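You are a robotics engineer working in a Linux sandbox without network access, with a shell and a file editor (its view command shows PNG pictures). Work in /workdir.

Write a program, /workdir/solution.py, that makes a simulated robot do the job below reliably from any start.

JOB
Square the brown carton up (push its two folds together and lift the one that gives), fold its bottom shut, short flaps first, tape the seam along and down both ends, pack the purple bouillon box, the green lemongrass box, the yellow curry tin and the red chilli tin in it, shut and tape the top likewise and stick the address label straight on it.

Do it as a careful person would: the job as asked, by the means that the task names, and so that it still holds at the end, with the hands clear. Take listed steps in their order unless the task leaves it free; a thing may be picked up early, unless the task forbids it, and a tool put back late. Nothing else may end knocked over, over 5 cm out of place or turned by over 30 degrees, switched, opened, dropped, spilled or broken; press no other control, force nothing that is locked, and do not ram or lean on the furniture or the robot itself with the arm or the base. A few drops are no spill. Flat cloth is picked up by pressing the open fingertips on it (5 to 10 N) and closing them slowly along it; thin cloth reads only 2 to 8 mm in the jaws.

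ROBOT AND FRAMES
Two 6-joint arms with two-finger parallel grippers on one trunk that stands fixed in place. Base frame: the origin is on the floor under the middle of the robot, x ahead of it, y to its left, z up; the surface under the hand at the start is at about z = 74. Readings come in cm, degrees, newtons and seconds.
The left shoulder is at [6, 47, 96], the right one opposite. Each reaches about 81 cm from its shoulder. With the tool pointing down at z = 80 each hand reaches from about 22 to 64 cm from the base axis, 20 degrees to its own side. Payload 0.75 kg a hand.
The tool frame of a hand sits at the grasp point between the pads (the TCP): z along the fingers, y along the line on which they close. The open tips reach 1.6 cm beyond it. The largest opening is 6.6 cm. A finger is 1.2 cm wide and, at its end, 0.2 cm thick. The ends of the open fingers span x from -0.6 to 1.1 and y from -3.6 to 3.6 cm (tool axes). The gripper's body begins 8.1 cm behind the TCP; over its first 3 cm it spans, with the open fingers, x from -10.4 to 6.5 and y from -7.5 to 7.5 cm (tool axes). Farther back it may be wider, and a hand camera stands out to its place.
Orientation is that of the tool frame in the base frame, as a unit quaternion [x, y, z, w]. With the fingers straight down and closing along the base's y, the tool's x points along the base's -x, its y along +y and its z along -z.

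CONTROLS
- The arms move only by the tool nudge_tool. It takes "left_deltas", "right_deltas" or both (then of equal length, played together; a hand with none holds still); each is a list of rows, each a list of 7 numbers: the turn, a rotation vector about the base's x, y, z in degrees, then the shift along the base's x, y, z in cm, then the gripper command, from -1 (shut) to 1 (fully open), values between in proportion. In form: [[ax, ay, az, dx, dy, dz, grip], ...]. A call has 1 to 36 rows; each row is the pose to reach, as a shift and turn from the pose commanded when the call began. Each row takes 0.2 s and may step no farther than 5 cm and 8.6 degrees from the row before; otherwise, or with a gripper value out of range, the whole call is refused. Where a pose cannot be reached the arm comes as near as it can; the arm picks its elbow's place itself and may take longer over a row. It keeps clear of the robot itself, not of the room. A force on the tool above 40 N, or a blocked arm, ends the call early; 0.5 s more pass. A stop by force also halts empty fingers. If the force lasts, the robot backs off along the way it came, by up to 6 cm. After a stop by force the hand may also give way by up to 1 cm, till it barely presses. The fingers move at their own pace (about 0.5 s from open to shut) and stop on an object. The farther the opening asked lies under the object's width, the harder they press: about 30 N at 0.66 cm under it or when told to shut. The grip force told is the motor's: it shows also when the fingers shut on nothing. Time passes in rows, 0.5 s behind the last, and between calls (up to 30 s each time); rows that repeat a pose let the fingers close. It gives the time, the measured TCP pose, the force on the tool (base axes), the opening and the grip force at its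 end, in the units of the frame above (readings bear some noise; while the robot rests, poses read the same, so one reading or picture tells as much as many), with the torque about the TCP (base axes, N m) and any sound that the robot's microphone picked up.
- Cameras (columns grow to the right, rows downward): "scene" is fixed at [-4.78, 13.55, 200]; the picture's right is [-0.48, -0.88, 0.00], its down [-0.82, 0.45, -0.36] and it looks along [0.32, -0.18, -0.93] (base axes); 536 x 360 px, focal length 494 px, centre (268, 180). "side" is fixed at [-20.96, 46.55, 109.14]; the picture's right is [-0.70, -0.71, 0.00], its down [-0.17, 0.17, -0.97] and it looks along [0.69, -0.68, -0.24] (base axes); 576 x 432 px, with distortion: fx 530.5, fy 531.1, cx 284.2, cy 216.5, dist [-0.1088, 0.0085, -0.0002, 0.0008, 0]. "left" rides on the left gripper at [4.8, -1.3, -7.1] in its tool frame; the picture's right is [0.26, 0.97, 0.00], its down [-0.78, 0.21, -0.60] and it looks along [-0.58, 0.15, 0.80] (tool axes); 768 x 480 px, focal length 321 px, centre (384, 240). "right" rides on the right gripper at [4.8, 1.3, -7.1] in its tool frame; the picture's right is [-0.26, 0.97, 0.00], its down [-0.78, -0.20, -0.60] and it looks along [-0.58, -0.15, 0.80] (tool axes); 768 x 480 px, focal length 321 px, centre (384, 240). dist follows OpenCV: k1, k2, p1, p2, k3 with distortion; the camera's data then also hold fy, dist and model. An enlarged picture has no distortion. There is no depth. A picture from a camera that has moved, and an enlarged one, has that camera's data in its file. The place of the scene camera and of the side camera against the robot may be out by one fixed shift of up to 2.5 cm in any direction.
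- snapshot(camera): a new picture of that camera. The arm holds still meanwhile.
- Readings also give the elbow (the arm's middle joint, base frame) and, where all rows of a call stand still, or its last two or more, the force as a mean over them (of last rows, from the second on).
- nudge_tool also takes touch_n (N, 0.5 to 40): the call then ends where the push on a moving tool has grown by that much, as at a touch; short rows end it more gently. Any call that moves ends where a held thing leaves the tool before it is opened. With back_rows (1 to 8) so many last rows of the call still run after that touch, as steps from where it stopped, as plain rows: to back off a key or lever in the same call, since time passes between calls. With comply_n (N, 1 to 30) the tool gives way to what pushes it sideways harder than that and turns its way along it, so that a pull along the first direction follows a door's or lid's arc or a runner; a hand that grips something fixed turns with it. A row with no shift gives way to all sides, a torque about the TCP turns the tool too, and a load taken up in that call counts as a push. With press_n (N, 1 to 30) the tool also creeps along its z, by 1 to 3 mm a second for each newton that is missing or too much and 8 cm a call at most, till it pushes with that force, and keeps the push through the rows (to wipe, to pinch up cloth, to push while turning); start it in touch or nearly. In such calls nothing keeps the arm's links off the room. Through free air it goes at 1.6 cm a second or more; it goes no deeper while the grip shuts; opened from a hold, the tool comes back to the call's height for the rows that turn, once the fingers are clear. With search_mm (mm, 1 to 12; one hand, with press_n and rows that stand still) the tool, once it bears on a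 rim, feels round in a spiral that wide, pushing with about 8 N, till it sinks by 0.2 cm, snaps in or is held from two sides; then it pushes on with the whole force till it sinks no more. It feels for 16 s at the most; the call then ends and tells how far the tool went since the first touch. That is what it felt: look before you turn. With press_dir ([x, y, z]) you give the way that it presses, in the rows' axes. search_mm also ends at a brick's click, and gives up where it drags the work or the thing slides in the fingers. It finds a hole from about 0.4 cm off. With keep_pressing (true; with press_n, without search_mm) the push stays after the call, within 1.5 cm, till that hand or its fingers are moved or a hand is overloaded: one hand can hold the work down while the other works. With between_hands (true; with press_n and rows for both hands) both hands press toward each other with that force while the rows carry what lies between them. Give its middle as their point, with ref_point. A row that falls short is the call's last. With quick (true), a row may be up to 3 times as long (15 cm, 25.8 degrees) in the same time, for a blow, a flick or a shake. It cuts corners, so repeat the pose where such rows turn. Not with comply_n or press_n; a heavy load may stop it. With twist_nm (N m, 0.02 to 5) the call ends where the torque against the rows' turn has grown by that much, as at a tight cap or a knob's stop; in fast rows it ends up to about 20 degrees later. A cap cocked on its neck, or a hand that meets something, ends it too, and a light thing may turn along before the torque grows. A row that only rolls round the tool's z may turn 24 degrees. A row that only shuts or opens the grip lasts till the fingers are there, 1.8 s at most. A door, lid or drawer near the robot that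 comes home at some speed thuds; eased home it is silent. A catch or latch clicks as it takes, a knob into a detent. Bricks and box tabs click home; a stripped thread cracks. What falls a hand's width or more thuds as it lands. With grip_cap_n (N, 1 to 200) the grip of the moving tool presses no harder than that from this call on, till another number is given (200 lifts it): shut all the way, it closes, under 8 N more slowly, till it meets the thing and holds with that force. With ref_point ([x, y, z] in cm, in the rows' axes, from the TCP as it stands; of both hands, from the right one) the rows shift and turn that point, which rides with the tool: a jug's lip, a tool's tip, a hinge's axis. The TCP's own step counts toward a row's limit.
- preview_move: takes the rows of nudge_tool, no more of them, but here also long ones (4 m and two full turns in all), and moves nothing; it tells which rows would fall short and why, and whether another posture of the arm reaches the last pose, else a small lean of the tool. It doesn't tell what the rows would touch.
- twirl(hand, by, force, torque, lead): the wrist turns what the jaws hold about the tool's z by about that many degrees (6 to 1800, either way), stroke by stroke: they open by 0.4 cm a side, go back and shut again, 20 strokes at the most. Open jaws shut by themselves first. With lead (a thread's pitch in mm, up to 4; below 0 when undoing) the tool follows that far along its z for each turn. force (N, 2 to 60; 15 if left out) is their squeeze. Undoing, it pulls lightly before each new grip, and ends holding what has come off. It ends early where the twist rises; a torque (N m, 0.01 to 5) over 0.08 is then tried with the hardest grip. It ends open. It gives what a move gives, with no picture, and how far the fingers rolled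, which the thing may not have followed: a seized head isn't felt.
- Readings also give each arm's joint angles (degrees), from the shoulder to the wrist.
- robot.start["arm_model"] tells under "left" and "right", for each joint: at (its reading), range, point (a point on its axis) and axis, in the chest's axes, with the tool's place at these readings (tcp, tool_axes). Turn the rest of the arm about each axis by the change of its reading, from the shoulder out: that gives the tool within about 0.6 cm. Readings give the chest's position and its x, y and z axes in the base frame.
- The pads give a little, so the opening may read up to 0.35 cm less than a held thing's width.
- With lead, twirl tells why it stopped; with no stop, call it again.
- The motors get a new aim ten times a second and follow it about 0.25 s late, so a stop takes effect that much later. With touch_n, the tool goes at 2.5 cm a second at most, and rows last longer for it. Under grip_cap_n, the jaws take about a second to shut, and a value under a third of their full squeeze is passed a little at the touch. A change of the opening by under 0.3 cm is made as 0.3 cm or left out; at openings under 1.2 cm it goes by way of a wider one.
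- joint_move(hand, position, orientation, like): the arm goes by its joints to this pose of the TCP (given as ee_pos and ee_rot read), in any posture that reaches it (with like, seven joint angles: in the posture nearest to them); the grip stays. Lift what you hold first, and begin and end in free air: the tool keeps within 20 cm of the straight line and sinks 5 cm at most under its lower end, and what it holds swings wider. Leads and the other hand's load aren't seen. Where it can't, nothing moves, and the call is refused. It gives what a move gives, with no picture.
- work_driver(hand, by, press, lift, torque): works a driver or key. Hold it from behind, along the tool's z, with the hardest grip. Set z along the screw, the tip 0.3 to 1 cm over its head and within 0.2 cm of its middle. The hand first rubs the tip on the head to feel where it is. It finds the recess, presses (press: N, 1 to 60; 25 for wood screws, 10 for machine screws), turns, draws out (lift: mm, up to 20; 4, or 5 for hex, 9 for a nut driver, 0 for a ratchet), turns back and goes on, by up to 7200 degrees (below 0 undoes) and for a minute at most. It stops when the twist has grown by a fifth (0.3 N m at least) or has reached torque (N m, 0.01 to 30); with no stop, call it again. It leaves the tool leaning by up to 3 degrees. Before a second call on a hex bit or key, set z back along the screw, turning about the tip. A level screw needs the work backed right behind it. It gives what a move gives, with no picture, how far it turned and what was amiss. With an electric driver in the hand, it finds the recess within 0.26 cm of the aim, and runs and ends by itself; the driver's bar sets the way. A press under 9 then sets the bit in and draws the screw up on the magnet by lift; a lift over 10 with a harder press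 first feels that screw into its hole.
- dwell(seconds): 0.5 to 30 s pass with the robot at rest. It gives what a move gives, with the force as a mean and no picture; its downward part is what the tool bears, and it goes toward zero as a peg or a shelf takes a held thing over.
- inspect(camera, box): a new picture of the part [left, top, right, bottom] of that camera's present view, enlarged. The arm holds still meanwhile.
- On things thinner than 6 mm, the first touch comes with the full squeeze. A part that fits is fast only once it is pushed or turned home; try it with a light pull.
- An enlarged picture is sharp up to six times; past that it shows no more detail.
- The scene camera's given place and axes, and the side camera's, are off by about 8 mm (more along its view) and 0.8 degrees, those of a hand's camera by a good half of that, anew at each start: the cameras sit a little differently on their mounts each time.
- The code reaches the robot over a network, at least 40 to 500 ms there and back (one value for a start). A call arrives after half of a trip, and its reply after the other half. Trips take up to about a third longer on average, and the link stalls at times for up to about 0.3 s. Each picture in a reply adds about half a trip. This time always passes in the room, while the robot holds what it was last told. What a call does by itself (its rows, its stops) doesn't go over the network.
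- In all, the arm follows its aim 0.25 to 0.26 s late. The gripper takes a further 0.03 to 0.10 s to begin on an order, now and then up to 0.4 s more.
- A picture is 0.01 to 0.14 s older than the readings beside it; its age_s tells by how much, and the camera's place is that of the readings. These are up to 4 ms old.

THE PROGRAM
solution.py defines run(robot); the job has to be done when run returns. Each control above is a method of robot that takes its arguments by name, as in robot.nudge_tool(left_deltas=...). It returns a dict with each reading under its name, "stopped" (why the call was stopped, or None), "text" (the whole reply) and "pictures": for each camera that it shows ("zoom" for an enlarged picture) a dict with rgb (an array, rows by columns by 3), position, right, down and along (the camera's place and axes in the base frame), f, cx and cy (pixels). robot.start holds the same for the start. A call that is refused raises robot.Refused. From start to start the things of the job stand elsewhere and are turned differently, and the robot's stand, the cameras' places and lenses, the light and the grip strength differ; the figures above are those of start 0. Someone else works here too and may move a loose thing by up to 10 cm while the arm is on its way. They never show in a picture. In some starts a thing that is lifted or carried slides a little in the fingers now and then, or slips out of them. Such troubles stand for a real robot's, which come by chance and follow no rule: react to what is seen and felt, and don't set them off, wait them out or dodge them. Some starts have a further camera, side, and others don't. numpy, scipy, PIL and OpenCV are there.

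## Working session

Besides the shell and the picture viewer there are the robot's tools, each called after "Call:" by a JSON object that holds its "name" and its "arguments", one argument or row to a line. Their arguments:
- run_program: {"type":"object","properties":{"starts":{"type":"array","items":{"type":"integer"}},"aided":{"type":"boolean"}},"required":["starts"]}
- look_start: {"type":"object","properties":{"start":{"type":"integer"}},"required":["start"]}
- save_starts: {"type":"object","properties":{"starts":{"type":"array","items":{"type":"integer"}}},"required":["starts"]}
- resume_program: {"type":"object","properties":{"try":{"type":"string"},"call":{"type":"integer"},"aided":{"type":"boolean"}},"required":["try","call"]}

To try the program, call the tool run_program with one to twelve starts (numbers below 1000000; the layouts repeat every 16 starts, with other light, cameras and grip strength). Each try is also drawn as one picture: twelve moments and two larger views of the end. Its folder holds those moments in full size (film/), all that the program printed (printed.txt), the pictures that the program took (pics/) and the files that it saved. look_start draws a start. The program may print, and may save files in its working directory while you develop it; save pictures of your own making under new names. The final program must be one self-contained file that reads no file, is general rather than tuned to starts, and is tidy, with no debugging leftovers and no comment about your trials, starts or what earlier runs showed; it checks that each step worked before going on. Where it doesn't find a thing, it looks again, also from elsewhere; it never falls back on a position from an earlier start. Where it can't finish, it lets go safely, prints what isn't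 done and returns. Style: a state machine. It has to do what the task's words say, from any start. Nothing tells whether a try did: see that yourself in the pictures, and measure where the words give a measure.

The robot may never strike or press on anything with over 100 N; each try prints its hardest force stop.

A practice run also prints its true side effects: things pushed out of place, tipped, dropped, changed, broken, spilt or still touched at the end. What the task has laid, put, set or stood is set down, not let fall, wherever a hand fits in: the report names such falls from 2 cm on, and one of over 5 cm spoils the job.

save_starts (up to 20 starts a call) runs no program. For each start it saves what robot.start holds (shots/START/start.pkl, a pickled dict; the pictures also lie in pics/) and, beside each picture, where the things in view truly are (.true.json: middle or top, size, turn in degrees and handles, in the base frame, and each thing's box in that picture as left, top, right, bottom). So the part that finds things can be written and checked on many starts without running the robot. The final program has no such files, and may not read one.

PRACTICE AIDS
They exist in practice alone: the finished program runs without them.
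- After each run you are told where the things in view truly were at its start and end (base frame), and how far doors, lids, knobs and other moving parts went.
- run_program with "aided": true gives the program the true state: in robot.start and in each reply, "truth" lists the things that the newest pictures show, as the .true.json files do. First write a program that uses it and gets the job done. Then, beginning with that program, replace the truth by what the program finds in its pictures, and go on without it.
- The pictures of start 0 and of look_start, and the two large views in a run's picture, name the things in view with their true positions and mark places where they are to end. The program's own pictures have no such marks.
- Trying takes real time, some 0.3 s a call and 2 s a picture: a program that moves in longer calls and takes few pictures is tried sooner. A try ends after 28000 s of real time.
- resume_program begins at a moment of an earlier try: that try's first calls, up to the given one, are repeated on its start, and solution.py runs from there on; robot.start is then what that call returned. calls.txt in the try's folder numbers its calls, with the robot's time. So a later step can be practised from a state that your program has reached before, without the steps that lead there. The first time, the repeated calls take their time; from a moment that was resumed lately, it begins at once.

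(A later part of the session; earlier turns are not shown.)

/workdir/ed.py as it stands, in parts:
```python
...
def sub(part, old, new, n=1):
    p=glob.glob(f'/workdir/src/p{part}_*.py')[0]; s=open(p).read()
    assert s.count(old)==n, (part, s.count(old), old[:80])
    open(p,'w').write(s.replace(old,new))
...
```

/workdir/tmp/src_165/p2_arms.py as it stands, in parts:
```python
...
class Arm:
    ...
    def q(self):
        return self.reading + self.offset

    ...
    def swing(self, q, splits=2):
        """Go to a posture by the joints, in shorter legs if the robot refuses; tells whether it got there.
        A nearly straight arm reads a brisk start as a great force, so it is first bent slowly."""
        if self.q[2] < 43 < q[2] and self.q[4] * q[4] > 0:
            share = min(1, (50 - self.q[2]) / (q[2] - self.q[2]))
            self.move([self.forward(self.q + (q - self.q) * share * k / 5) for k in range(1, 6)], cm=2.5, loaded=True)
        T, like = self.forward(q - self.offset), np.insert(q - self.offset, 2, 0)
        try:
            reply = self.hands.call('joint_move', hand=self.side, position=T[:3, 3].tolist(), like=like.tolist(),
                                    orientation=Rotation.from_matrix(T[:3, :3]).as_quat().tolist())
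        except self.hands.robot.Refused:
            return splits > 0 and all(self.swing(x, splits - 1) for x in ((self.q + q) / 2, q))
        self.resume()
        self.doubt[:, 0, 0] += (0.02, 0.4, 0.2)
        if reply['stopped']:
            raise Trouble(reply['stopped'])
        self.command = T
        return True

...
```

Call:
{"name": "run_program", "arguments": {
  "starts": [175,176,183,185,180,182,186,187,188,190],
  "aided": true
}}

```text
start 175: the program ran to its end; ended at 1090 s after 702 calls; force stops 0; side effects: none; picture: runs/166_start175/film.png
truly, at the start (base frame, cm): brown carton middle [45.5, -8.9, 74.2], turned -102.0 degrees; purple bouillon box middle [31.0, 7.4, 75.6], turned 2.0 degrees; brown carton inside top [41.2, -8.0, 81.8], turned -102.0 degrees; green lemongrass box middle [35.3, 17.6, 75.7], turned 170.0 degrees; yellow curry tin middle [47.6, 11.3, 75.9], turned 104.0 degrees; red chilli tin middle [47.9, 21.3, 75.8], turned 159.0 degrees; address label middle [58.3, 16.7, 81.5], turned -80.0 degrees; brown carton front bottom flap middle [36.8, -7.2, 74.2], turned to 0.0 degrees (shut 90.0, open 0.0); brown carton left bottom flap middle [37.9, -3.8, 74.8], turned to 0.0 degrees (shut 90.0, open 0.0); brown carton back bottom flap middle [33.8, -21.8, 75.1], turned to 0.0 degrees (shut 90.0, open 0.0); brown carton left wall middle [46.2, -5.5, 74.8], turned to 2.0 degrees (shut 90.0, open 0.0); brown carton right bottom flap middle [33.5, -25.4, 74.4], turned to -0.0 degrees (shut 90.0, open 0.0); brown carton back wall middle [42.5, -23.6, 75.1], turned to 178.0 degrees (shut 90.0, open 0.0); blue toothpick holder middle [26.2, 33.5, 76.9], turned -90.0 degrees; brown carton left top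 flap middle [54.5, -7.2, 74.8], turned to 0.0 degrees (shut 90.0, open 0.0); brown carton front top flap middle [54.2, -10.7, 74.2], turned to 0.0 degrees (shut 90.0, open 0.0)
truly, at the end (base frame, cm): brown carton middle [47.8, -7.6, 79.2], turned -46.0 degrees; purple bouillon box middle [45.3, -10.7, 76.3], turned 133.0 degrees; brown carton inside top [42.3, -13.0, 74.8], turned -46.0 degrees; green lemongrass box middle [40.6, -16.4, 76.4], turned 135.0 degrees; yellow curry tin middle [46.2, -10.4, 79.8], turned 176.0 degrees; red chilli tin middle [40.7, -16.3, 79.9], turned 70.0 degrees; address label middle [45.1, -11.3, 84.5], turned -137.0 degrees; wooden leg middle [36.1, -68.8, 78.0], turned -90.0 degrees; wooden leg middle [36.1, -74.4, 78.0], turned -90.0 degrees; wooden leg middle [36.1, -63.2, 78.0], turned -90.0 degrees; wooden leg middle [36.1, -80.0, 78.0], turned -90.0 degrees; thumb nut middle [29.1, -66.9, 74.6], turned -90.0 degrees; thumb nut middle [29.1, -72.5, 74.6], turned -90.0 degrees; thumb nut middle [29.1, -61.3, 74.6], turned -90.0 degrees; snuffer lid middle [27.1, -80.4, 75.1], turned -90.0 degrees; thumb nut middle [35.6, -85.7, 74.6], turned -90.0 degrees
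truly, parts that move: brown carton front bottom flap turns from 90 (shut) to 0 (open) degrees: 0 at the start, -1.5 to 90.4 on the way, 90 at the end; brown carton left bottom flap turns from 90 (shut) to 0 (open) degrees: 0 at the start, 0 to 154.4 on the way, 89.7 at the end; brown carton back bottom flap turns from 90 (shut) to 0 (open) degrees: 0 at the start, -27.8 to 90.4 on the way, 90 at the end; brown carton left wall turns from 90 (shut) to 0 (open) degrees: 2 at the start, 2 to 135 on the way, 87.5 at the end; brown carton right bottom flap turns from 90 (shut) to 0 (open) degrees: -0 at the start, -0.6 to 155.8 on the way, 89.7 at the end; brown carton back wall turns from 90 (shut) to 0 (open) degrees: 178 at the start, 45 to 178 on the way, 92.5 at the end; brown carton left top flap turns from 90 (shut) to 0 (open) degrees: 0 at the start, -0.1 to 152.8 on the way, 90.9 at the end; brown carton front top flap turns from 90 (shut) to 0 (open) degrees: 0 at the start, -53.5 to 90.4 on the way, 90.4 at the end
The carton is packed, taped and labelled.

start 176: the program ran to its end; ended at 1198 s after 833 calls; force stops 0; side effects: none; picture: runs/166_start176/film.png
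truly, at the start (base frame, cm): brown carton middle [40.5, -16.9, 74.2], turned -94.0 degrees; purple bouillon box middle [26.2, 4.3, 75.6], turned 63.0 degrees; brown carton inside top [36.1, -16.6, 81.8], turned -94.0 degrees; green lemongrass box middle [30.8, 15.3, 75.7], turned -166.0 degrees; yellow curry tin middle [44.7, 1.9, 75.9], turned -104.0 degrees; red chilli tin middle [35.7, 1.9, 75.8], turned -130.0 degrees; address label middle [54.2, 8.5, 81.5], turned -88.0 degrees; brown carton left bottom flap middle [32.4, -12.8, 74.8], turned to 0.0 degrees (shut 90.0, open 0.0); label feeder middle [56.8, 8.5, 77.7], turned -88.0 degrees; brown carton left wall middle [40.8, -13.4, 74.8], turned to 2.0 degrees (shut 90.0, open 0.0); brown carton front bottom flap middle [31.7, -16.2, 74.2], turned to 0.0 degrees (shut 90.0, open 0.0); blue toothpick holder middle [26.2, 28.5, 76.9], turned -90.0 degrees; brown carton back bottom flap middle [30.5, -31.2, 75.1], turned to 0.0 degrees (shut 90.0, open 0.0); black pepper shaker middle [33.4, 31.5, 76.8], turned -90.0 degrees; brown carton left top flap middle [49.3, -14.1, 74.8], turned to 0.0 degrees (shut 90.0, open 0.0); brown carton back wall middle [39.4, -31.9, 75.1], turned to 178.0 degrees (shut 90.0, open 0.0)
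truly, at the end (base frame, cm): brown carton middle [46.8, -7.3, 79.2], turned -44.0 degrees; purple bouillon box middle [44.9, -10.3, 76.3], turned -41.0 degrees; brown carton inside top [41.5, -12.8, 74.8], turned -44.0 degrees; green lemongrass box middle [39.2, -15.6, 76.4], turned -43.0 degrees; yellow curry tin middle [45.7, -10.0, 79.8], turned -165.0 degrees; red chilli tin middle [39.6, -15.7, 79.9], turned 67.0 degrees; address label middle [44.5, -11.1, 84.6], turned -134.0 degrees; wooden leg middle [36.1, -68.2, 78.0], turned -90.0 degrees; wooden leg middle [36.1, -73.8, 78.0], turned -90.0 degrees; wooden leg middle [36.1, -79.4, 78.0], turned -90.0 degrees; thumb nut middle [29.1, -66.3, 74.6], turned -90.0 degrees; thumb nut middle [29.1, -71.9, 74.6], turned -90.0 degrees; wooden leg middle [36.1, -85.0, 78.0], turned -90.0 degrees; thumb nut middle [29.1, -77.5, 74.6], turned -90.0 degrees; green dip pot middle [26.2, 52.2, 75.8], turned -90.0 degrees; snuffer lid middle [27.1, -85.4, 75.1], turned -90.0 degrees
truly, parts that move: brown carton left bottom flap turns from 90 (shut) to 0 (open) degrees: 0 at the start, 0 to 151.9 on the way, 89.7 at the end; brown carton left wall turns from 90 (shut) to 0 (open) degrees: 2 at the start, 2 to 135 on the way, 87.5 at the end; brown carton front bottom flap turns from 90 (shut) to 0 (open) degrees: 0 at the start, -0.9 to 90.3 on the way, 90 at the end; brown carton back bottom flap turns from 90 (shut) to 0 (open) degrees: 0 at the start, -28.4 to 90.4 on the way, 90 at the end; brown carton left top flap turns from 90 (shut) to 0 (open) degrees: 0 at the start, 0 to 156.9 on the way, 92.8 at the end; brown carton back wall turns from 90 (shut) to 0 (open) degrees: 178 at the start, 45 to 178 on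 the way, 92.5 at the end; brown carton front top flap turns from 90 (shut) to 0 (open) degrees: 0 at the start, -53.1 to 90.4 on the way, 90.4 at the end; brown carton back top flap turns from 90 (shut) to 0 (open) degrees: 0 at the start, -53.4 to 90.5 on the way, 90.3 at the end
The carton is packed, taped and labelled.

start 183: the program ran to its end; ended at 1361 s after 977 calls; force stops 0; side effects: none; picture: runs/166_start183/film.png
truly, at the start (base frame, cm): brown carton middle [49.2, -17.8, 74.2], turned -107.0 degrees; purple bouillon box middle [26.9, -7.8, 75.6], turned 107.0 degrees; brown carton inside top [45.0, -16.5, 81.8], turned -107.0 degrees; green lemongrass box middle [26.4, 12.0, 75.7], turned -57.0 degrees; yellow curry tin middle [42.3, 2.2, 75.9], turned -106.0 degrees; red chilli tin middle [44.3, 13.0, 75.8], turned 22.0 degrees; address label middle [55.7, 8.0, 81.5], turned -66.0 degrees; brown carton back wall middle [44.8, -32.1, 75.1], turned to 178.0 degrees (shut 90.0, open 0.0); brown carton back bottom flap middle [36.3, -29.5, 75.1], turned to 0.0 degrees (shut 90.0, open 0.0); brown carton right bottom flap middle [35.6, -32.9, 74.4], turned to -0.0 degrees (shut 90.0, open 0.0); brown carton back top flap middle [53.3, -34.7, 75.1], turned to 0.0 degrees (shut 90.0, open 0.0); brown carton front bottom flap middle [40.8, -15.1, 74.2], turned to 0.0 degrees (shut 90.0, open 0.0); brown carton left wall middle [50.3, -14.4, 74.8], turned to 2.0 degrees (shut 90.0, open 0.0); brown carton left bottom flap middle [42.2, -11.9, 74.8], turned to 0.0 degrees (shut 90.0, open 0.0); red tape gun middle [41.7, -51.1, 76.9], turned -4.0 degrees; brown carton front top flap middle [57.7, -20.4, 74.2], turned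 to 0.0 degrees (shut 90.0, open 0.0)
truly, at the end (base frame, cm): brown carton middle [49.8, -10.9, 79.2], turned -47.0 degrees; purple bouillon box middle [47.2, -13.4, 76.3], turned -42.0 degrees; brown carton inside top [44.2, -16.2, 74.8], turned -47.0 degrees; green lemongrass box middle [42.3, -19.2, 76.4], turned 133.0 degrees; yellow curry tin middle [48.1, -13.3, 79.8], turned -35.0 degrees; red chilli tin middle [41.6, -18.8, 79.9], turned 93.0 degrees; address label middle [46.2, -14.9, 84.5], turned -138.0 degrees; wooden leg middle [36.1, -68.2, 78.0], turned -90.0 degrees; wooden leg middle [36.1, -73.8, 78.0], turned -90.0 degrees; wooden leg middle [36.1, -79.4, 78.0], turned -90.0 degrees; thumb nut middle [29.1, -71.9, 74.6], turned -90.0 degrees; thumb nut middle [29.1, -66.3, 74.6], turned -90.0 degrees; wooden leg middle [36.1, -85.0, 78.0], turned -90.0 degrees; thumb nut middle [29.1, -77.5, 74.6], turned -90.0 degrees; green dip pot middle [26.2, 52.2, 75.8], turned -90.0 degrees; snuffer lid middle [27.1, -85.4, 75.1], turned -90.0 degrees
truly, parts that move: brown carton back wall turns from 90 (shut) to 0 (open) degrees: 178 at the start, 45 to 178 on the way, 92.5 at the end; brown carton back bottom flap turns from 90 (shut) to 0 (open) degrees: 0 at the start, -25.3 to 90.5 on the way, 90 at the end; brown carton right bottom flap turns from 90 (shut) to 0 (open) degrees: -0 at the start, -0.2 to 158.6 on the way, 89.7 at the end; brown carton back top flap turns from 90 (shut) to 0 (open) degrees: 0 at the start, -53.1 to 90.4 on the way, 90.3 at the end; brown carton front bottom flap turns from 90 (shut) to 0 (open) degrees: 0 at the start, -1.5 to 90.3 on the way, 90 at the end; brown carton left wall turns from 90 (shut) to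 0 (open) degrees: 2 at the start, 2 to 135 on the way, 87.5 at the end; brown carton left bottom flap turns from 90 (shut) to 0 (open) degrees: 0 at the start, 0 to 152 on the way, 89.7 at the end; brown carton front top flap turns from 90 (shut) to 0 (open) degrees: 0 at the start, -53.9 to 90.4 on the way, 90.4 at the end
tape: the roller has pushed the carton along
tape: the roller has pushed the carton along
pack: the green lemongrass box is not where it was
The carton is packed, taped and labelled.

start 185: the program ran to its end; ended at 1414 s after 791 calls; force stops 0; side effects: none; picture: runs/166_start185/film.png
truly, at the start (base frame, cm): purple bouillon box middle [27.0, -9.3, 75.6], turned -124.0 degrees; brown carton inside top [43.9, -11.6, 81.8], turned -102.0 degrees; green lemongrass box middle [29.4, 8.9, 75.7], turned 153.0 degrees; yellow curry tin middle [44.8, 7.2, 75.9], turned -115.0 degrees; red chilli tin middle [36.9, 17.5, 75.8], turned 82.0 degrees; address label middle [56.7, 9.0, 81.5], turned -103.0 degrees; brown carton back bottom flap middle [36.5, -25.3, 75.1], turned to 0.0 degrees (shut 90.0, open 0.0); brown carton front bottom flap middle [39.6, -10.6, 74.2], turned to 0.0 degrees (shut 90.0, open 0.0); brown carton left bottom flap middle [40.7, -7.3, 74.8], turned to 0.0 degrees (shut 90.0, open 0.0); brown carton back wall middle [45.2, -27.2, 75.1], turned to 178.0 degrees (shut 90.0, open 0.0); brown carton right bottom flap middle [36.1, -28.8, 74.4], turned to -0.0 degrees (shut 90.0, open 0.0); brown carton left wall middle [49.0, -9.1, 74.8], turned to 2.0 degrees (shut 90.0, open 0.0); blue toothpick holder middle [26.2, 28.5, 76.9], turned -90.0 degrees; brown carton right wall middle [44.4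, -30.6, 74.4], turned to 2.0 degrees (shut 90.0, open 0.0); black pepper shaker middle [33.4, 31.5, 76.8], turned -90.0 degrees; brown carton back top flap middle [53.9, -29.0, 75.1], turned to 0.0 degrees (shut 90.0, open 0.0)
truly, at the end (base frame, cm): brown carton middle [46.8, -8.3, 79.2], turned -44.0 degrees; purple bouillon box middle [44.4, -10.7, 76.3], turned -35.0 degrees; brown carton inside top [41.5, -13.9, 74.8], turned -44.0 degrees; green lemongrass box middle [38.9, -16.3, 76.4], turned -46.0 degrees; yellow curry tin middle [44.4, -10.0, 79.8], turned -37.0 degrees; red chilli tin middle [39.0, -16.6, 79.9], turned 157.0 degrees; address label middle [44.5, -11.8, 84.5], turned -133.0 degrees; wooden leg middle [36.1, -68.2, 78.0], turned -90.0 degrees; wooden leg middle [36.1, -73.8, 78.0], turned -90.0 degrees; wooden leg middle [36.1, -79.4, 78.0], turned -90.0 degrees; thumb nut middle [29.1, -66.3, 74.6], turned -90.0 degrees; thumb nut middle [29.1, -71.9, 74.6], turned -90.0 degrees; wooden leg middle [36.1, -85.0, 78.0], turned -90.0 degrees; green dip pot middle [26.2, 52.2, 75.8], turned -90.0 degrees; snuffer lid middle [27.1, -85.4, 75.1], turned -90.0 degrees; steel drip dish middle [49.6, -68.5, 75.0], turned -90.0 degrees
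truly, parts that move: brown carton back bottom flap turns from 90 (shut) to 0 (open) degrees: 0 at the start, -27.2 to 90.5 on the way, 90 at the end; brown carton front bottom flap turns from 90 (shut) to 0 (open) degrees: 0 at the start, -0.5 to 90.3 on the way, 90 at the end; brown carton left bottom flap turns from 90 (shut) to 0 (open) degrees: 0 at the start, 0 to 151.6 on the way, 89.7 at the end; brown carton back wall turns from 90 (shut) to 0 (open) degrees: 178 at the start, 45 to 178 on the way, 92.5 at the end; brown carton right bottom flap turns from 90 (shut) to 0 (open) degrees: -0 at the start, -0.1 to 158.1 on the way, 89.7 at the end; brown carton left wall turns from 90 (shut) to 0 (open) degrees: 2 at the start, 2 to 135 on the way, 87.5 at the end; brown carton right wall turns from 90 (shut) to 0 (open) degrees: 2 at the start, 2 to 135 on the way, 87.5 at the end; brown carton back top flap turns from 90 (shut) to 0 (open) degrees: 0 at the start, -53.5 to 90.4 on the way, 90.3 at the end
pack: the green lemongrass box is not where it was
The carton is packed, taped and labelled.

start 180: the program ran to its end; ended at 1061 s after 758 calls; force stops 1, the hardest at 42 N; side effects: none; picture: runs/166_start180/film.png
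truly, at the start (base frame, cm): brown carton middle [38.2, -7.2, 74.2], turned -80.0 degrees; purple bouillon box middle [37.1, 15.9, 75.6], turned -93.0 degrees; brown carton inside top [33.8, -8.0, 81.8], turned -80.0 degrees; green lemongrass box middle [35.2, 26.6, 75.7], turned -9.0 degrees; yellow curry tin middle [47.3, 11.6, 75.9], turned 154.0 degrees; red chilli tin middle [47.1, 21.9, 75.8], turned 43.0 degrees; address label middle [57.5, 16.6, 81.5], turned -80.0 degrees; brown carton back wall middle [40.8, -22.0, 75.1], turned to 178.0 degrees (shut 90.0, open 0.0); brown carton back bottom flap middle [32.1, -23.6, 75.1], turned to 0.0 degrees (shut 90.0, open 0.0); brown carton left wall middle [37.5, -3.8, 74.8], turned to 2.0 degrees (shut 90.0, open 0.0); brown carton back top flap middle [49.6, -20.4, 75.1], turned to 0.0 degrees (shut 90.0, open 0.0); brown carton front bottom flap middle [29.4, -8.8, 74.2], turned to 0.0 degrees (shut 90.0, open 0.0); brown carton front top flap middle [46.9, -5.7, 74.2], turned to 0.0 degrees (shut 90.0, open 0.0); brown carton left bottom flap middle [29.2, -5.3, 74.8], turned to 0.0 degrees (shut 90.0, open 0.0); brown carton left top flap middle [45.9, -2.3, 74.8], turned to 0.0 degrees (shut 90.0, open 0.0); red tape gun middle [43.6, -43.6, 76.9], turned 8.0 degrees
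truly, at the end (base frame, cm): brown carton middle [45.8, -8.1, 79.2], turned -42.0 degrees; purple bouillon box middle [43.9, -11.7, 76.3], turned -47.0 degrees; brown carton inside top [40.7, -13.8, 74.8], turned -42.0 degrees; green lemongrass box middle [39.1, -17.1, 76.4], turned -41.0 degrees; yellow curry tin middle [44.3, -10.5, 79.8], turned -140.0 degrees; red chilli tin middle [38.6, -16.3, 79.9], turned 123.0 degrees; address label middle [43.1, -12.0, 84.5], turned -130.0 degrees; wooden leg middle [41.1, -69.4, 78.0], turned -90.0 degrees; wooden leg middle [41.1, -63.8, 78.0], turned -90.0 degrees; wooden leg middle [41.1, -75.0, 78.0], turned -90.0 degrees; green dip pot middle [31.2, 62.2, 75.8], turned -90.0 degrees; wooden leg middle [41.1, -58.2, 78.0], turned -90.0 degrees; thumb nut middle [34.1, -67.5, 74.6], turned -90.0 degrees; snuffer lid middle [32.1, -75.4, 75.1], turned -90.0 degrees; thumb nut middle [34.1, -61.9, 74.6], turned -90.0 degrees; broth cup lid middle [38.4, 58.0, 75.4], turned -90.0 degrees
truly, parts that move: brown carton back wall turns from 90 (shut) to 0 (open) degrees: 178 at the start, 45 to 178 on the way, 92.5 at the end; brown carton back bottom flap turns from 90 (shut) to 0 (open) degrees: 0 at the start, -27.9 to 90.5 on the way, 90 at the end; brown carton left wall turns from 90 (shut) to 0 (open) degrees: 2 at the start, 2 to 135 on the way, 87.5 at the end; brown carton back top flap turns from 90 (shut) to 0 (open) degrees: 0 at the start, -53.7 to 90.4 on the way, 90.3 at the end; brown carton front bottom flap turns from 90 (shut) to 0 (open) degrees: 0 at the start, -0.1 to 90.4 on the way, 90 at the end; brown carton front top flap turns from 90 (shut) to 0 (open) degrees: 0 at the start, -53.6 to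 90.4 on the way, 90.4 at the end; brown carton left bottom flap turns from 90 (shut) to 0 (open) degrees: 0 at the start, 0 to 153.6 on the way, 89.7 at the end; brown carton left top flap turns from 90 (shut) to 0 (open) degrees: 0 at the start, 0 to 155.7 on the way, 93.7 at the end
pack: stopped (right hand): the force on the tool passed its limit at 42 N (the readings are from after the stop); the commanded pose is now the measured one
The carton is packed, taped and labelled.

start 182: the program ran to its end; ended at 1178 s after 732 calls; force stops 0; side effects: none; picture: runs/166_start182/film.png
truly, at the start (base frame, cm): brown carton middle [37.5, -5.0, 74.2], turned -102.0 degrees; purple bouillon box middle [31.8, 18.1, 75.6], turned 37.0 degrees; brown carton inside top [33.2, -4.1, 81.8], turned -102.0 degrees; green lemongrass box middle [44.8, 26.2, 75.7], turned -152.0 degrees; yellow curry tin middle [45.3, 13.7, 75.9], turned 52.0 degrees; red chilli tin middle [55.3, 8.2, 75.8], turned 130.0 degrees; address label middle [60.6, 20.3, 81.5], turned -89.0 degrees; brown carton back wall middle [34.4, -19.7, 75.1], turned to 178.0 degrees (shut 90.0, open 0.0); brown carton back bottom flap middle [25.7, -17.9, 75.1], turned to 0.0 degrees (shut 90.0, open 0.0); brown carton left wall middle [38.2, -1.6, 74.8], turned to 2.0 degrees (shut 90.0, open 0.0); brown carton front bottom flap middle [28.8, -3.2, 74.2], turned to 0.0 degrees (shut 90.0, open 0.0); brown carton left bottom flap middle [29.9, 0.1, 74.8], turned to 0.0 degrees (shut 90.0, open 0.0); brown carton right bottom flap middle [25.4, -21.4, 74.4], turned to -0.0 degrees (shut 90.0, open 0.0); brown carton back top flap middle [43.1, -21.5, 75.1], turned to 0.0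 degrees (shut 90.0, open 0.0); brown carton front top flap middle [46.2, -6.9, 74.2], turned to 0.0 degrees (shut 90.0, open 0.0); brown carton left top flap middle [46.6, -3.3, 74.8], turned to 0.0 degrees (shut 90.0, open 0.0)
truly, at the end (base frame, cm): brown carton middle [46.9, -7.6, 79.2], turned -44.0 degrees; purple bouillon box middle [44.4, -10.3, 76.3], turned 133.0 degrees; brown carton inside top [41.6, -13.1, 74.8], turned -44.0 degrees; green lemongrass box middle [39.4, -16.1, 76.4], turned 134.0 degrees; yellow curry tin middle [44.6, -9.9, 79.8], turned 123.0 degrees; red chilli tin middle [39.1, -16.3, 79.9], turned 28.0 degrees; address label middle [44.3, -11.5, 84.5], turned -134.0 degrees; wooden leg middle [36.1, -69.4, 78.0], turned -90.0 degrees; wooden leg middle [36.1, -63.8, 78.0], turned -90.0 degrees; wooden leg middle [36.1, -75.0, 78.0], turned -90.0 degrees; wooden leg middle [36.1, -58.2, 78.0], turned -90.0 degrees; green dip pot middle [26.2, 62.2, 75.8], turned -90.0 degrees; thumb nut middle [29.1, -67.5, 74.6], turned -90.0 degrees; thumb nut middle [29.1, -61.9, 74.6], turned -90.0 degrees; snuffer lid middle [27.1, -75.4, 75.1], turned -90.0 degrees; broth cup lid middle [33.4, 58.0, 75.4], turned -90.0 degrees
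truly, parts that move: brown carton back wall turns from 90 (shut) to 0 (open) degrees: 178 at the start, 45 to 178 on the way, 92.4 at the end; brown carton back bottom flap turns from 90 (shut) to 0 (open) degrees: 0 at the start, -27.6 to 90.5 on the way, 90 at the end; brown carton left wall turns from 90 (shut) to 0 (open) degrees: 2 at the start, 2 to 135 on the way, 87.6 at the end; brown carton front bottom flap turns from 90 (shut) to 0 (open) degrees: 0 at the start, -1.4 to 90.4 on the way, 90 at the end; brown carton left bottom flap turns from 90 (shut) to 0 (open) degrees: 0 at the start, 0 to 156.5 on the way, 89.7 at the end; brown carton right bottom flap turns from 90 (shut) to 0 (open) degrees: -0 at the start, -0.4 to 155.4 on the way, 89.7 at the end; brown carton back top flap turns from 90 (shut) to 0 (open) degrees: 0 at the start, -53.6 to 90.4 on the way, 90.3 at the end; brown carton front top flap turns from 90 (shut) to 0 (open) degrees: 0 at the start, -52.6 to 90.5 on the way, 90.5 at the end
The carton is packed, taped and labelled.

start 186: the program ran to its end; ended at 981 s after 712 calls; force stops 0; side effects: none; picture: runs/166_start186/film.png
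truly, at the start (base frame, cm): purple bouillon box middle [28.0, 6.3, 75.6], turned -37.0 degrees; brown carton inside top [28.8, -19.2, 81.8], turned -61.0 degrees; green lemongrass box middle [30.4, 16.5, 75.7], turned 3.0 degrees; yellow curry tin middle [50.6, 1.6, 75.9], turned 10.0 degrees; red chilli tin middle [39.7, 4.4, 75.8], turned 39.0 degrees; address label middle [57.0, 13.5, 81.5], turned -88.0 degrees; brown carton back wall middle [39.9, -30.2, 75.1], turned to 178.0 degrees (shut 90.0, open 0.0); brown carton back top flap middle [47.7, -25.9, 75.1], turned to 0.0 degrees (shut 90.0, open 0.0); brown carton right top flap middle [49.0, -29.2, 74.4], turned to -0.0 degrees (shut 90.0, open 0.0); brown carton right bottom flap middle [34.1, -37.3, 74.4], turned to -0.0 degrees (shut 90.0, open 0.0); brown carton back bottom flap middle [32.1, -34.4, 75.1], turned to 0.0 degrees (shut 90.0, open 0.0); red tape gun middle [39.1, -51.2, 76.9], turned 9.0 degrees; brown carton left top flap middle [38.5, -9.9, 74.8], turned to 0.0 degrees (shut 90.0, open 0.0); blue toothpick holder middle [26.2, 28.5, 76.9], turned -90.0 degrees; leaflet middle [69.8, -27.6, 87.3], turned -89.0 degrees; brown carton left wall middle [31.0, -13.9, 74.8], turned to 2.0 degrees (shut 90.0, open 0.0)
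truly, at the end (base frame, cm): brown carton middle [47.3, -7.6, 79.2], turned -43.0 degrees; purple bouillon box middle [44.9, -10.4, 76.3], turned -37.0 degrees; brown carton inside top [42.0, -13.2, 74.8], turned -43.0 degrees; green lemongrass box middle [39.7, -15.8, 76.4], turned 138.0 degrees; yellow curry tin middle [45.2, -9.4, 79.8], turned 110.0 degrees; red chilli tin middle [40.4, -16.7, 79.9], turned -38.0 degrees; address label middle [44.5, -11.7, 84.5], turned -134.0 degrees; wooden leg middle [36.1, -68.2, 78.0], turned -90.0 degrees; wooden leg middle [36.1, -73.8, 78.0], turned -90.0 degrees; wooden leg middle [36.1, -79.4, 78.0], turned -90.0 degrees; thumb nut middle [29.1, -66.3, 74.6], turned -90.0 degrees; thumb nut middle [29.1, -71.9, 74.6], turned -90.0 degrees; wooden leg middle [36.1, -85.0, 78.0], turned -90.0 degrees; green dip pot middle [26.2, 52.2, 75.8], turned -90.0 degrees; red tape gun middle [40.0, -51.2, 76.9], turned 8.0 degrees; steel drip dish middle [49.6, -68.5, 75.0], turned -90.0 degrees
truly, parts that move: brown carton back wall turns from 90 (shut) to 0 (open) degrees: 178 at the start, 45 to 178 on the way, 92.5 at the end; brown carton back top flap turns from 90 (shut) to 0 (open) degrees: 0 at the start, -53.3 to 90.5 on the way, 90.4 at the end; brown carton right top flap turns from 90 (shut) to 0 (open) degrees: -0 at the start, -0 to 157.8 on the way, 95.4 at the end; brown carton right bottom flap turns from 90 (shut) to 0 (open) degrees: -0 at the start, -0.5 to 158.3 on the way, 89.7 at the end; brown carton back bottom flap turns from 90 (shut) to 0 (open) degrees: 0 at the start, -31.9 to 90.5 on the way, 90 at the end; brown carton left top flap turns from 90 (shut) to 0 (open) degrees: 0 at the start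, 0 to 154.9 on the way, 91.4 at the end; brown carton left wall turns from 90 (shut) to 0 (open) degrees: 2 at the start, 2 to 135 on the way, 87.5 at the end; brown carton front top flap turns from 90 (shut) to 0 (open) degrees: 0 at the start, -52.7 to 90.4 on the way, 90.4 at the end
pack: the yellow curry tin is not where it was
The carton is packed, taped and labelled.

start 187: the program ran to its end; ended at 1219 s after 712 calls; force stops 0; side effects: none; picture: runs/166_start187/film.png
truly, at the start (base frame, cm): brown carton middle [36.9, -10.5, 74.2], turned -75.0 degrees; purple bouillon box middle [36.1, 9.2, 75.6], turned -2.0 degrees; brown carton inside top [32.5, -11.6, 81.8], turned -75.0 degrees; green lemongrass box middle [32.8, 19.5, 75.7], turned -74.0 degrees; yellow curry tin middle [52.4, 10.1, 75.9], turned -25.0 degrees; red chilli tin middle [51.6, 21.8, 75.8], turned 17.0 degrees; address label middle [63.4, 15.3, 81.5], turned -101.0 degrees; brown carton left bottom flap middle [27.8, -9.2, 74.8], turned to 0.0 degrees (shut 90.0, open 0.0); brown carton left wall middle [36.0, -7.1, 74.8], turned to 2.0 degrees (shut 90.0, open 0.0); brown carton front bottom flap middle [28.3, -12.7, 74.2], turned to 0.0 degrees (shut 90.0, open 0.0); brown carton left top flap middle [44.2, -4.9, 74.8], turned to 0.0 degrees (shut 90.0, open 0.0); brown carton back wall middle [40.7, -25.0, 75.1], turned to 178.0 degrees (shut 90.0, open 0.0); brown carton back bottom flap middle [32.1, -27.2, 75.1], turned to 0.0 degrees (shut 90.0, open 0.0); brown carton front top flap middle [45.5, -8.2, 74.2], turned to 0.0 degrees (shut 90.0, open 0.0); brown carton right bottom flap middle [33.3, -30.5, 74.4], turned to -0.0 degrees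 (shut 90.0, open 0.0); brown carton right wall middle [41.6, -28.4, 74.4], turned to 2.0 degrees (shut 90.0, open 0.0)
truly, at the end (base frame, cm): brown carton middle [47.2, -7.7, 79.2], turned -47.0 degrees; purple bouillon box middle [45.2, -10.4, 76.3], turned 125.0 degrees; brown carton inside top [41.6, -12.9, 74.8], turned -47.0 degrees; green lemongrass box middle [39.5, -15.4, 76.4], turned 134.0 degrees; yellow curry tin middle [44.8, -9.2, 79.8], turned 44.0 degrees; red chilli tin middle [39.2, -15.1, 79.9], turned 95.0 degrees; address label middle [44.5, -11.6, 84.5], turned -136.0 degrees; wooden leg middle [41.1, -68.8, 78.0], turned -90.0 degrees; wooden leg middle [41.1, -63.2, 78.0], turned -90.0 degrees; wooden leg middle [41.1, -80.0, 78.0], turned -90.0 degrees; thumb nut middle [34.1, -66.9, 74.6], turned -90.0 degrees; thumb nut middle [34.1, -61.3, 74.6], turned -90.0 degrees; green dip pot middle [31.2, 57.2, 75.8], turned -90.0 degrees; broth cup lid middle [38.4, 53.0, 75.4], turned -90.0 degrees; thumb nut middle [40.6, -85.7, 74.6], turned -90.0 degrees; brass flame cover middle [33.1, -88.8, 74.9], turned -90.0 degrees
truly, parts that move: brown carton left bottom flap turns from 90 (shut) to 0 (open) degrees: 0 at the start, 0 to 153.9 on the way, 89.7 at the end; brown carton left wall turns from 90 (shut) to 0 (open) degrees: 2 at the start, 2 to 135 on the way, 87.5 at the end; brown carton front bottom flap turns from 90 (shut) to 0 (open) degrees: 0 at the start, -0.9 to 90.4 on the way, 90 at the end; brown carton left top flap turns from 90 (shut) to 0 (open) degrees: 0 at the start, 0 to 154.5 on the way, 92.3 at the end; brown carton back wall turns from 90 (shut) to 0 (open) degrees: 178 at the start, 45 to 178 on the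 way, 92.5 at the end; brown carton back bottom flap turns from 90 (shut) to 0 (open) degrees: 0 at the start, -27.2 to 90.4 on the way, 90 at the end; brown carton front top flap turns from 90 (shut) to 0 (open) degrees: 0 at the start, -52.6 to 90.4 on the way, 90.4 at the end; brown carton right bottom flap turns from 90 (shut) to 0 (open) degrees: -0 at the start, -0.1 to 155 on the way, 89.7 at the end
The carton is packed, taped and labelled.

start 188: the program ran to its end; ended at 1187 s after 769 calls; force stops 0; side effects: none; picture: runs/166_start188/film.png
truly, at the start (base frame, cm): brown carton middle [44.7, -16.9, 74.2], turned -100.0 degrees; purple bouillon box middle [27.9, 3.5, 75.6], turned -11.0 degrees; brown carton inside top [40.3, -16.2, 81.8], turned -100.0 degrees; green lemongrass box middle [28.2, 14.9, 75.7], turned -58.0 degrees; yellow curry tin middle [42.8, 2.9, 75.9], turned -108.0 degrees; red chilli tin middle [41.8, 12.6, 75.8], turned 168.0 degrees; address label middle [52.9, 11.5, 81.5], turned -93.0 degrees; brown carton back bottom flap middle [33.4, -30.3, 75.1], turned to 0.0 degrees (shut 90.0, open 0.0); brown carton front bottom flap middle [35.9, -15.5, 74.2], turned to 0.0 degrees (shut 90.0, open 0.0); brown carton back wall middle [42.2, -31.7, 75.1], turned to 178.0 degrees (shut 90.0, open 0.0); brown carton left bottom flap middle [36.9, -12.1, 74.8], turned to 0.0 degrees (shut 90.0, open 0.0); brown carton right bottom flap middle [33.2, -33.8, 74.4], turned to -0.0 degrees (shut 90.0, open 0.0); label feeder middle [55.5, 11.3, 77.7], turned -93.0 degrees; brown carton left wall middle [45.2, -13.5, 74.8], turned to 2.0 degrees (shut 90.0, open 0.0); blue toothpick holder middle [26.2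, 28.5, 76.9], turned -90.0 degrees; black pepper shaker middle [33.4, 31.5, 76.8], turned -90.0 degrees
truly, at the end (base frame, cm): brown carton middle [45.4, -7.9, 79.2], turned -43.0 degrees; purple bouillon box middle [42.8, -10.6, 76.3], turned -36.0 degrees; brown carton inside top [40.1, -13.5, 74.8], turned -43.0 degrees; green lemongrass box middle [37.5, -16.0, 76.4], turned -42.0 degrees; yellow curry tin middle [43.3, -10.2, 79.8], turned 65.0 degrees; red chilli tin middle [38.0, -16.3, 79.9], turned -112.0 degrees; address label middle [42.9, -12.1, 84.5], turned -132.0 degrees; wooden leg middle [36.1, -68.2, 78.0], turned -90.0 degrees; wooden leg middle [36.1, -73.8, 78.0], turned -90.0 degrees; wooden leg middle [36.1, -79.4, 78.0], turned -90.0 degrees; thumb nut middle [29.1, -66.3, 74.6], turned -90.0 degrees; thumb nut middle [29.1, -71.9, 74.6], turned -90.0 degrees; wooden leg middle [36.1, -85.0, 78.0], turned -90.0 degrees; thumb nut middle [29.1, -77.5, 74.6], turned -90.0 degrees; green dip pot middle [26.2, 52.2, 75.8], turned -90.0 degrees; snuffer lid middle [27.1, -85.4, 75.1], turned -90.0 degrees
truly, parts that move: brown carton back bottom flap turns from 90 (shut) to 0 (open) degrees: 0 at the start, -28.6 to 90.4 on the way, 90 at the end; brown carton front bottom flap turns from 90 (shut) to 0 (open) degrees: 0 at the start, -1.5 to 90.3 on the way, 90 at the end; brown carton back wall turns from 90 (shut) to 0 (open) degrees: 178 at the start, 45 to 178 on the way, 92.5 at the end; brown carton left bottom flap turns from 90 (shut) to 0 (open) degrees: 0 at the start, 0 to 152.7 on the way, 89.7 at the end; brown carton right bottom flap turns from 90 (shut) to 0 (open) degrees: -0 at the start, -0.1 to 158.3 on the way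, 89.7 at the end; brown carton left wall turns from 90 (shut) to 0 (open) degrees: 2 at the start, 2 to 135 on the way, 87.5 at the end; brown carton back top flap turns from 90 (shut) to 0 (open) degrees: 0 at the start, -54.1 to 90.5 on the way, 90.3 at the end; brown carton front top flap turns from 90 (shut) to 0 (open) degrees: 0 at the start, -54.1 to 90.5 on the way, 90.4 at the end
The carton is packed, taped and labelled.

start 190: the program ran to its end; ended at 1178 s after 767 calls; force stops 0; side effects: none; picture: runs/166_start190/film.png
truly, at the start (base frame, cm): brown carton middle [45.7, -15.0, 74.2], turned -107.0 degrees; purple bouillon box middle [33.1, 17.8, 75.6], turned -164.0 degrees; brown carton inside top [41.4, -13.7, 81.8], turned -107.0 degrees; green lemongrass box middle [38.8, 5.1, 75.7], turned -9.0 degrees; yellow curry tin middle [50.1, 3.6, 75.9], turned 94.0 degrees; red chilli tin middle [54.8, 19.6, 75.8], turned -161.0 degrees; address label middle [59.1, 6.7, 81.5], turned -92.0 degrees; brown carton back bottom flap middle [32.9, -26.8, 75.1], turned to 0.0 degrees (shut 90.0, open 0.0); brown carton front bottom flap middle [37.2, -12.4, 74.2], turned to 0.0 degrees (shut 90.0, open 0.0); brown carton left bottom flap middle [38.6, -9.2, 74.8], turned to 0.0 degrees (shut 90.0, open 0.0); brown carton back wall middle [41.4, -29.3, 75.1], turned to 178.0 degrees (shut 90.0, open 0.0); brown carton left wall middle [46.7, -11.6, 74.8], turned to 2.0 degrees (shut 90.0, open 0.0); blue toothpick holder middle [31.2, 33.5, 76.9], turned -90.0 degrees; black pepper shaker middle [38.4, 36.5, 76.8], turned -90.0 degrees; brown carton back top flap middle [49.9, -31.9, 75.1], turned to 0.0 degrees (shut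 90.0, open 0.0); brown carton front top flap middle [54.2, -17.5, 74.2], turned to 0.0 degrees (shut 90.0, open 0.0)
truly, at the end (base frame, cm): brown carton middle [46.5, -8.0, 79.2], turned -43.0 degrees; purple bouillon box middle [44.3, -10.5, 76.3], turned 137.0 degrees; brown carton inside top [41.2, -13.6, 74.8], turned -43.0 degrees; green lemongrass box middle [38.8, -15.7, 76.4], turned 136.0 degrees; yellow curry tin middle [43.7, -10.6, 79.8], turned -146.0 degrees; red chilli tin middle [39.1, -16.5, 79.9], turned 93.0 degrees; address label middle [43.9, -12.3, 84.5], turned -133.0 degrees; wooden leg middle [41.1, -68.8, 78.0], turned -90.0 degrees; wooden leg middle [41.1, -74.4, 78.0], turned -90.0 degrees; wooden leg middle [41.1, -63.2, 78.0], turned -90.0 degrees; wooden leg middle [41.1, -80.0, 78.0], turned -90.0 degrees; thumb nut middle [34.1, -66.9, 74.6], turned -90.0 degrees; thumb nut middle [34.1, -72.5, 74.6], turned -90.0 degrees; green dip pot middle [31.2, 57.2, 75.8], turned -90.0 degrees; thumb nut middle [34.1, -61.3, 74.6], turned -90.0 degrees; snuffer lid middle [32.1, -80.4, 75.1], turned -90.0 degrees
truly, parts that move: brown carton back bottom flap turns from 90 (shut) to 0 (open) degrees: 0 at the start, -26 to 90.5 on the way, 90 at the end; brown carton front bottom flap turns from 90 (shut) to 0 (open) degrees: 0 at the start, -1.5 to 90.4 on the way, 90 at the end; brown carton left bottom flap turns from 90 (shut) to 0 (open) degrees: 0 at the start, 0 to 149.6 on the way, 89.7 at the end; brown carton back wall turns from 90 (shut) to 0 (open) degrees: 178 at the start, 45 to 178 on the way, 92.5 at the end; brown carton left wall turns from 90 (shut) to 0 (open) degrees: 2 at the start, 2 to 135 on the way,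 87.5 at the end; brown carton back top flap turns from 90 (shut) to 0 (open) degrees: 0 at the start, -53.8 to 90.3 on the way, 90.2 at the end; brown carton front top flap turns from 90 (shut) to 0 (open) degrees: 0 at the start, -53.8 to 90.4 on the way, 90.3 at the end; brown carton left top flap turns from 90 (shut) to 0 (open) degrees: 0 at the start, 0 to 138.9 on the way, 90 at the end
The carton is packed, taped and labelled.
```

```bash
cd /workdir && cp -r src tmp/src_166; grep -h LIMIT runs/166_start*/log.txt | awk '{print $2,$3}' | sort | uniq -c; grep -h LIMIT runs/166_start*/log.txt | head -20 | cut -c1-170; grep -B12 -A3 "STOP" runs/166_start180/log.txt | grep -v "truth front" | cut -c1-210
```

```text
376 537s take:1260<pack:2242 joint R0 tip[34.5 8.5 79.6] q[62 58 44 3 66 -14]
377 538s take:1261<pack:2242 nudge R2 tip[34.5 9 78.8] lag[0.2 0.2 0.4] a1 F[-6 -14 1] w6.59
378 538s sight:1177<pack:2242 snaps right
    fit 378_082 purple share 0.99 n 72 x[34.8 9.3 74.9] sd 0.09 | box [35.1, 9.4, 75.6] 75.0 t0
379 539s take:1264<pack:2242 nudge R2 tip[34.6 9.3 78.7] lag[0.2 -0 0 ] a0 F[-2 -4 1] w6.59
380 540s take:1265<pack:2242 nudge R2 tip[34.8 9.2 78.7] lag[0.2 0 0 ] a0 F[-8 -14 1] w6.59
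381 542s take:1269<pack:2242 nudge R4 tip[34.8 9.2 76 ] lag[0.2 0.1 0 ] a0 F[1 0 3] w6.59
382 543s take:1269<pack:2242 nudge R3 tip[34.8 9.1 74.7] lag[0.2 0.1 -0 ] a0 F[0 1 3] w6.59
383 545s take:1272<pack:2242 nudge R4 tip[34.8 9 74.2] lag[0.3 0.2 0.5] a1 F[1 0 3] w4.94
384 547s take:1279<pack:2242 nudge R4 tip[34.7 8.9 79.6] lag[0.3 0.3 1.1] a1 F[1 1 -6] w4.94
385 549s pack:2251 nudge R6 tip[30.5 8.9 87.4] lag[0.1 0 0.1] a1 F[8 15 -3] w4.94
386 550s pack:2251 joint R0 tip[30.4 8.8 86.9] q[65 49 46 3 73 -11]
387 551s pack:2251 joint R0 tip[41 6 100.5] q[61 37 49 -13 65 -56] STOP stopped (right hand): the force on the tool passed its limit at 42 N (the readings are from after the stop); the commanded pose is now the
    pack:2251 goto:383 travel:375 <genexpr>:375 <genexpr>:375 swing:370
!! pack: stopped (right hand): the force on the tool passed its limit at 42 N (the readings are from after the stop); the commanded pose is now the measured one
```

```bash
cd /workdir && python3 - <<'EOF'
from ed import *
sub(2,"""        if self.q[2] < 43 < q[2] and self.q[4] * q[4] > 0:
            share = min(1, (50 - self.q[2]) / (q[2] - self.q[2]))""","""        if self.q[2] < min(48, q[2] - 1) and self.q[4] * q[4] > 0:
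            share = min(1, (54 - self.q[2]) / (q[2] - self.q[2]))""")
EOF
grep -n '^!!\|^==' runs/166_start183/log.txt | sed -n 8,45p | tr '\n' ';'; echo; sed -n '/def hang_gun/,/@property/p' src/p6_job.py
```

```text
237:== make_room at call 171 t 191 cpu 16;250:== stand_up at call 171 t 191 cpu 17;283:== square at call 205 t 242 cpu 17;305:== short_flaps at call 223 t 287 cpu 17;360:== long_flaps at call 263 t 347 cpu 20;404:== fetch_gun at call 297 t 391 cpu 21;416:== hang_gun at call 308 t 412 cpu 22;432:== tape at call 318 t 422 cpu 23;452:!! tape: the roller has pushed the carton along;472:== find_gun at call 353 t 481 cpu 23;478:== hold_shut at call 353 t 481 cpu 24;493:== fetch_gun at call 362 t 491 cpu 25;505:== hang_gun at call 373 t 513 cpu 26;521:== tape at call 383 t 523 cpu 27;541:!! tape: the roller has pushed the carton along;562:== find_gun at call 419 t 582 cpu 28;568:== hold_shut at call 419 t 582 cpu 29;598:== fetch_gun at call 439 t 610 cpu 31;610:== hang_gun at call 450 t 632 cpu 32;626:== tape at call 460 t 642 cpu 32;663:== return_gun at call 493 t 694 cpu 33;678:== find_gun at call 507 t 725 cpu 33;685:== check_tape at call 508 t 728 cpu 34;704:== turn_over at call 522 t 743 cpu 35;722:== open_top at call 535 t 769 cpu 35;771:== pack at call 570 t 817 cpu 37;815:== pack at call 603 t 854 cpu 38;846:== pack at call 628 t 884 cpu 41;869:!! pack: the green lemongrass box is not where it was;876:== pack at call 647 t 903 cpu 41;920:== pack at call 680 t 945 cpu 42;954:== pack at call 709 t 978 cpu 44;995:== pack at call 740 t 1012 cpu 44;1021:== pack at call 762 t 1036 cpu 45;1060:== short_flaps at call 792 t 1070 cpu 46;1115:== long_flaps at call 832 t 1128 cpu 48;1144:== fetch_gun at call 855 t 1162 cpu 49;1156:== hang_gun at call 866 t 1183 cpu 50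;
    def hang_gun(self):
        """Measure how the gun hangs; in a lighter grip, swivel it to the angle at which the arm reaches both ends of the carton."""
        arm, wrist = self.right, pose(p=-HAND * Z)
        show = self.with_gun(17, 2.5, 3)
        for swivels in range(3):
            arm.move(show, cm=2.5, deg=4, hold=3, loaded=True, carrying=True)
            if not self.see_gun(range(-30, 57, 2)):
                raise Trouble('cannot see how the gun hangs')
            miss = np.degrees(np.arccos(self.gun_grip[0, 2])) - GUN_ANGLE
            if abs(miss) < 5 or swivels == 2:
                break
            arm.grip(0, grip_cap_n=6)
            arm.move(show @ wrist @ pose(turn(Y, 15 * np.sign(miss) - 2)) @ inv(wrist), deg=3, hold=3, loaded=True, carrying=True)
            arm.grip(0, grip_cap_n=200)
            self.gun_grip = self.gun_grip @ pose(turn(Y, miss))
        self.sag = np.zeros(3)
        self.roll((17, 2.5, 3), cm=1.5)
        self.see_gun()
        return 'tape'

    def with_gun(self, x, z, lean, push=0.0):
        """Tool pose that sets the roller at x and z and has it push along the seam; arm, wrist and pads give under that."""
        T = gun_pose(x, z, lean) @ self.gun_grip
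        moment = push * (T[2, 3] - z) + 1.6 * (x - T[0, 3])
        return self.box.pose @ pose(turn(Y, -0.06 * moment) @ T[:3, :3], T[:3, 3] + V(0.39 * push, 0.14 * abs(push), self.box.top))

    def lean_in_reach(self, x, z):
        """The gun's lean beyond the left wall. The elbow must stay bent, as a straight arm reads its friction as a great force."""
        return next((lean for lean in range(58, 49, -1) if self.right.postures(self.with_gun(x, z, lean))[0][2] > 47), 49)

    def see_gun(self, swivels=(0, -3, 3)):
        """Fit the gun's pose in the hand, starting from the likeliest of some turns about the line between the pads; tells whether it is seen."""
        tool, G = self.right.pose, inv(self.gun_grip)
        views = [self.eyes.hand(self.left), self.eyes.scene(at(tool @ G, GUN_TAPE), 8)]
        model = lambda x: at(tool @ nudged(x, np.zeros(3)) @ G, GUN_TAPE)
        start = likeliest(views, 'tape', model, [V(0, 0, 0, 0, a, 0) for a in sorted(swivels, key=abs)])
        fit = Fit(views, 'tape', model, start, (0.4, 0.3, 0.4, 1.5, 3, 1.5), 16)
        seen = fit.share > 0.17 and fit.count > 20
        if seen:
            self.gun_grip = inv(nudged(fit.x, np.zeros(3)) @ G)
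            self.right.held = at(inv(self.gun_grip), GUN_TAPE.reshape(-1, 3)[::3])
        return seen

    def roll(self, *waypoints, borne=False, cm=0.6, deg=3):
        """Move the roller through places given as for with_gun; unless the carton bears it, note how far it trails."""
        arm, roller = self.right, at(inv(self.gun_grip), ROLLER)
        arm.move([shifted(self.with_gun(*w), self.sag) for w in waypoints], cm=cm, deg=deg, loaded=True, carrying=True)
        if not borne:
            self.sag = at(arm.goal, roller) - at(arm.pose, roller)

    def hear(self, sound, otherwise):
        if sound not in self.hands.heard:
            raise Trouble(otherwise)

    def dab(self, x, z, lean, push):
        """Tap the roller briskly on an end wall; tells whether it met the wall and whether tape came off the roll."""
        side = np.sign(x)
        self.roll((x + 2.2 * side, z, lean), cm=1.5, deg=5)
        self.roll((x, z, lean, -side * push), borne=True, cm=4.8, deg=8.4)
        met, heard = -side * self.right.lag @ self.box.pose[:3, 0] > 0.55, self.hands.heard
        self.roll((x + 2.2 * side, z, lean), borne=True, cm=2, deg=5)
        return met, 'rip' in heard + self.hands.heard

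    def stick(self, x, levels, lean, pushes):
        """Dab at two levels; tells whether the tape took. Where it does not, dab again: lower if the roller went over the rim,
        else harder and for another swivel of the gun, which is measured at the right wall and tried out at the left one."""
        misses, lower, taken = 0, 0.0, False
        for level, swivels in zip(levels, ((-1, 0, -3, -3, 10), (0, 0))):
            for k, swivel in enumerate(swivels):
                if x < 0:
                    self.gun_grip = self.gun_grip @ pose(turn(Y, swivel))
                elif k:
                    self.see_gun()
                z = level - lower + np.clip(-3.4 - level, -0.1 * k, 0.2 * k)
                met, took = self.dab(x, z, lean, pushes[min(misses, len(pushes) - 1)])
                taken |= took
                if took:
                    break
                if met or taken or x > 0:
                    misses += 1
                else:
                    lower += 0.6
            if not taken:
                break
        return taken

    def tape(self):
        """Lay the tape up the right wall, along the seam and down the left wall, then tip the blade into it.
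        Tape that is being laid is heard ripping off its roll. As far as the dabs pry the jaws apart, the gun droops in them."""
        left, end = self.left, 11 + BOARD + 1.2
        self.roll((end + 2.5, -3.5, -6), cm=1.5, deg=4)
        if not self.stick(end, (-4.5, -1.7), -6, (3.5, 4.5, 5.5, 6)):
            raise Trouble('the tape does not stick to the right wall')
        self.roll((end + 1, 2.5, 0), (10, 2.4, 5), cm=1.2)
        self.see_box(left, needed=False)
        self.see_gun()
        self.roll((10, 1.8, 5))
        self.roll((10, 0.3, 5), (9.7, -1, 5), (1, -1, 5), borne=True)
        self.hear('rip', 'the tape did not stick to the seam')
        if self.right.lag @ self.box.pose[:3, 0] < -1.1:
            raise Trouble('the roller has pushed the carton along')
        top = self.box.pose @ pose(p=Z * self.box.top)
        brace = lambda camera, y, z: top @ tip_pose(aim(tilt(V(0.9, -1, 0), 45), camera * V(1, 0.9, 0)), V(-4, y, z), camera * OPEN / 2)
        way = lambda camera: [brace(camera, 11, 7), brace(camera, 8, 2.5), brace(camera, 5.3, 1.2), brace(camera, 5.8, -3.8)]
        left.move([shifted(left.goal, Z * 8), shifted(left.goal, top[:3, :3] @ V(-4, 6, 11))], OPEN, cm=1.5, loaded=True)
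        camera = left.choose((1, -1), way)
        left.goto(way(camera))
        left.move(way(camera)[1:], cm=1.2, loaded=True)
        self.see_box(left, needed=False)
        self.roll((-10.4, -1, 8), (-10.4, 1.8, 8), borne=True)
        lean = self.lean_in_reach(-end - 2.2, 1.8)
        self.roll((-end - 2.2, 1.8, lean), cm=2, deg=5)
        width = self.right.width
        stuck = self.stick(-end, (-1.6, -3.2), lean, (3.8, 4.4, 4.8))
        x, z = -end, -4.3 + np.clip(4 * (self.right.width - width), 0, 0.8)
        for lean in (45, 38, 34, 31, 29, 27, 23):
            self.roll((x, z, lean, 3.2), borne=True)
            if 'snap' in self.hands.heard:
                break
            x += np.clip(1.2 - self.right.lag @ self.box.pose[:3, 0], 0, 0.5)
        self.hear('snap', 'the blade did not cut the tape')
        self.roll((-14.5, -4.5, 35), (-15, 2.5, 42), cm=1.5, deg=6)
        self.taped = stuck
        left.move(way(camera)[2::-1], loaded=True)
        if not stuck:
            raise Trouble('the tape does not stick to the left wall')
        return 'return_gun'

    @property
```

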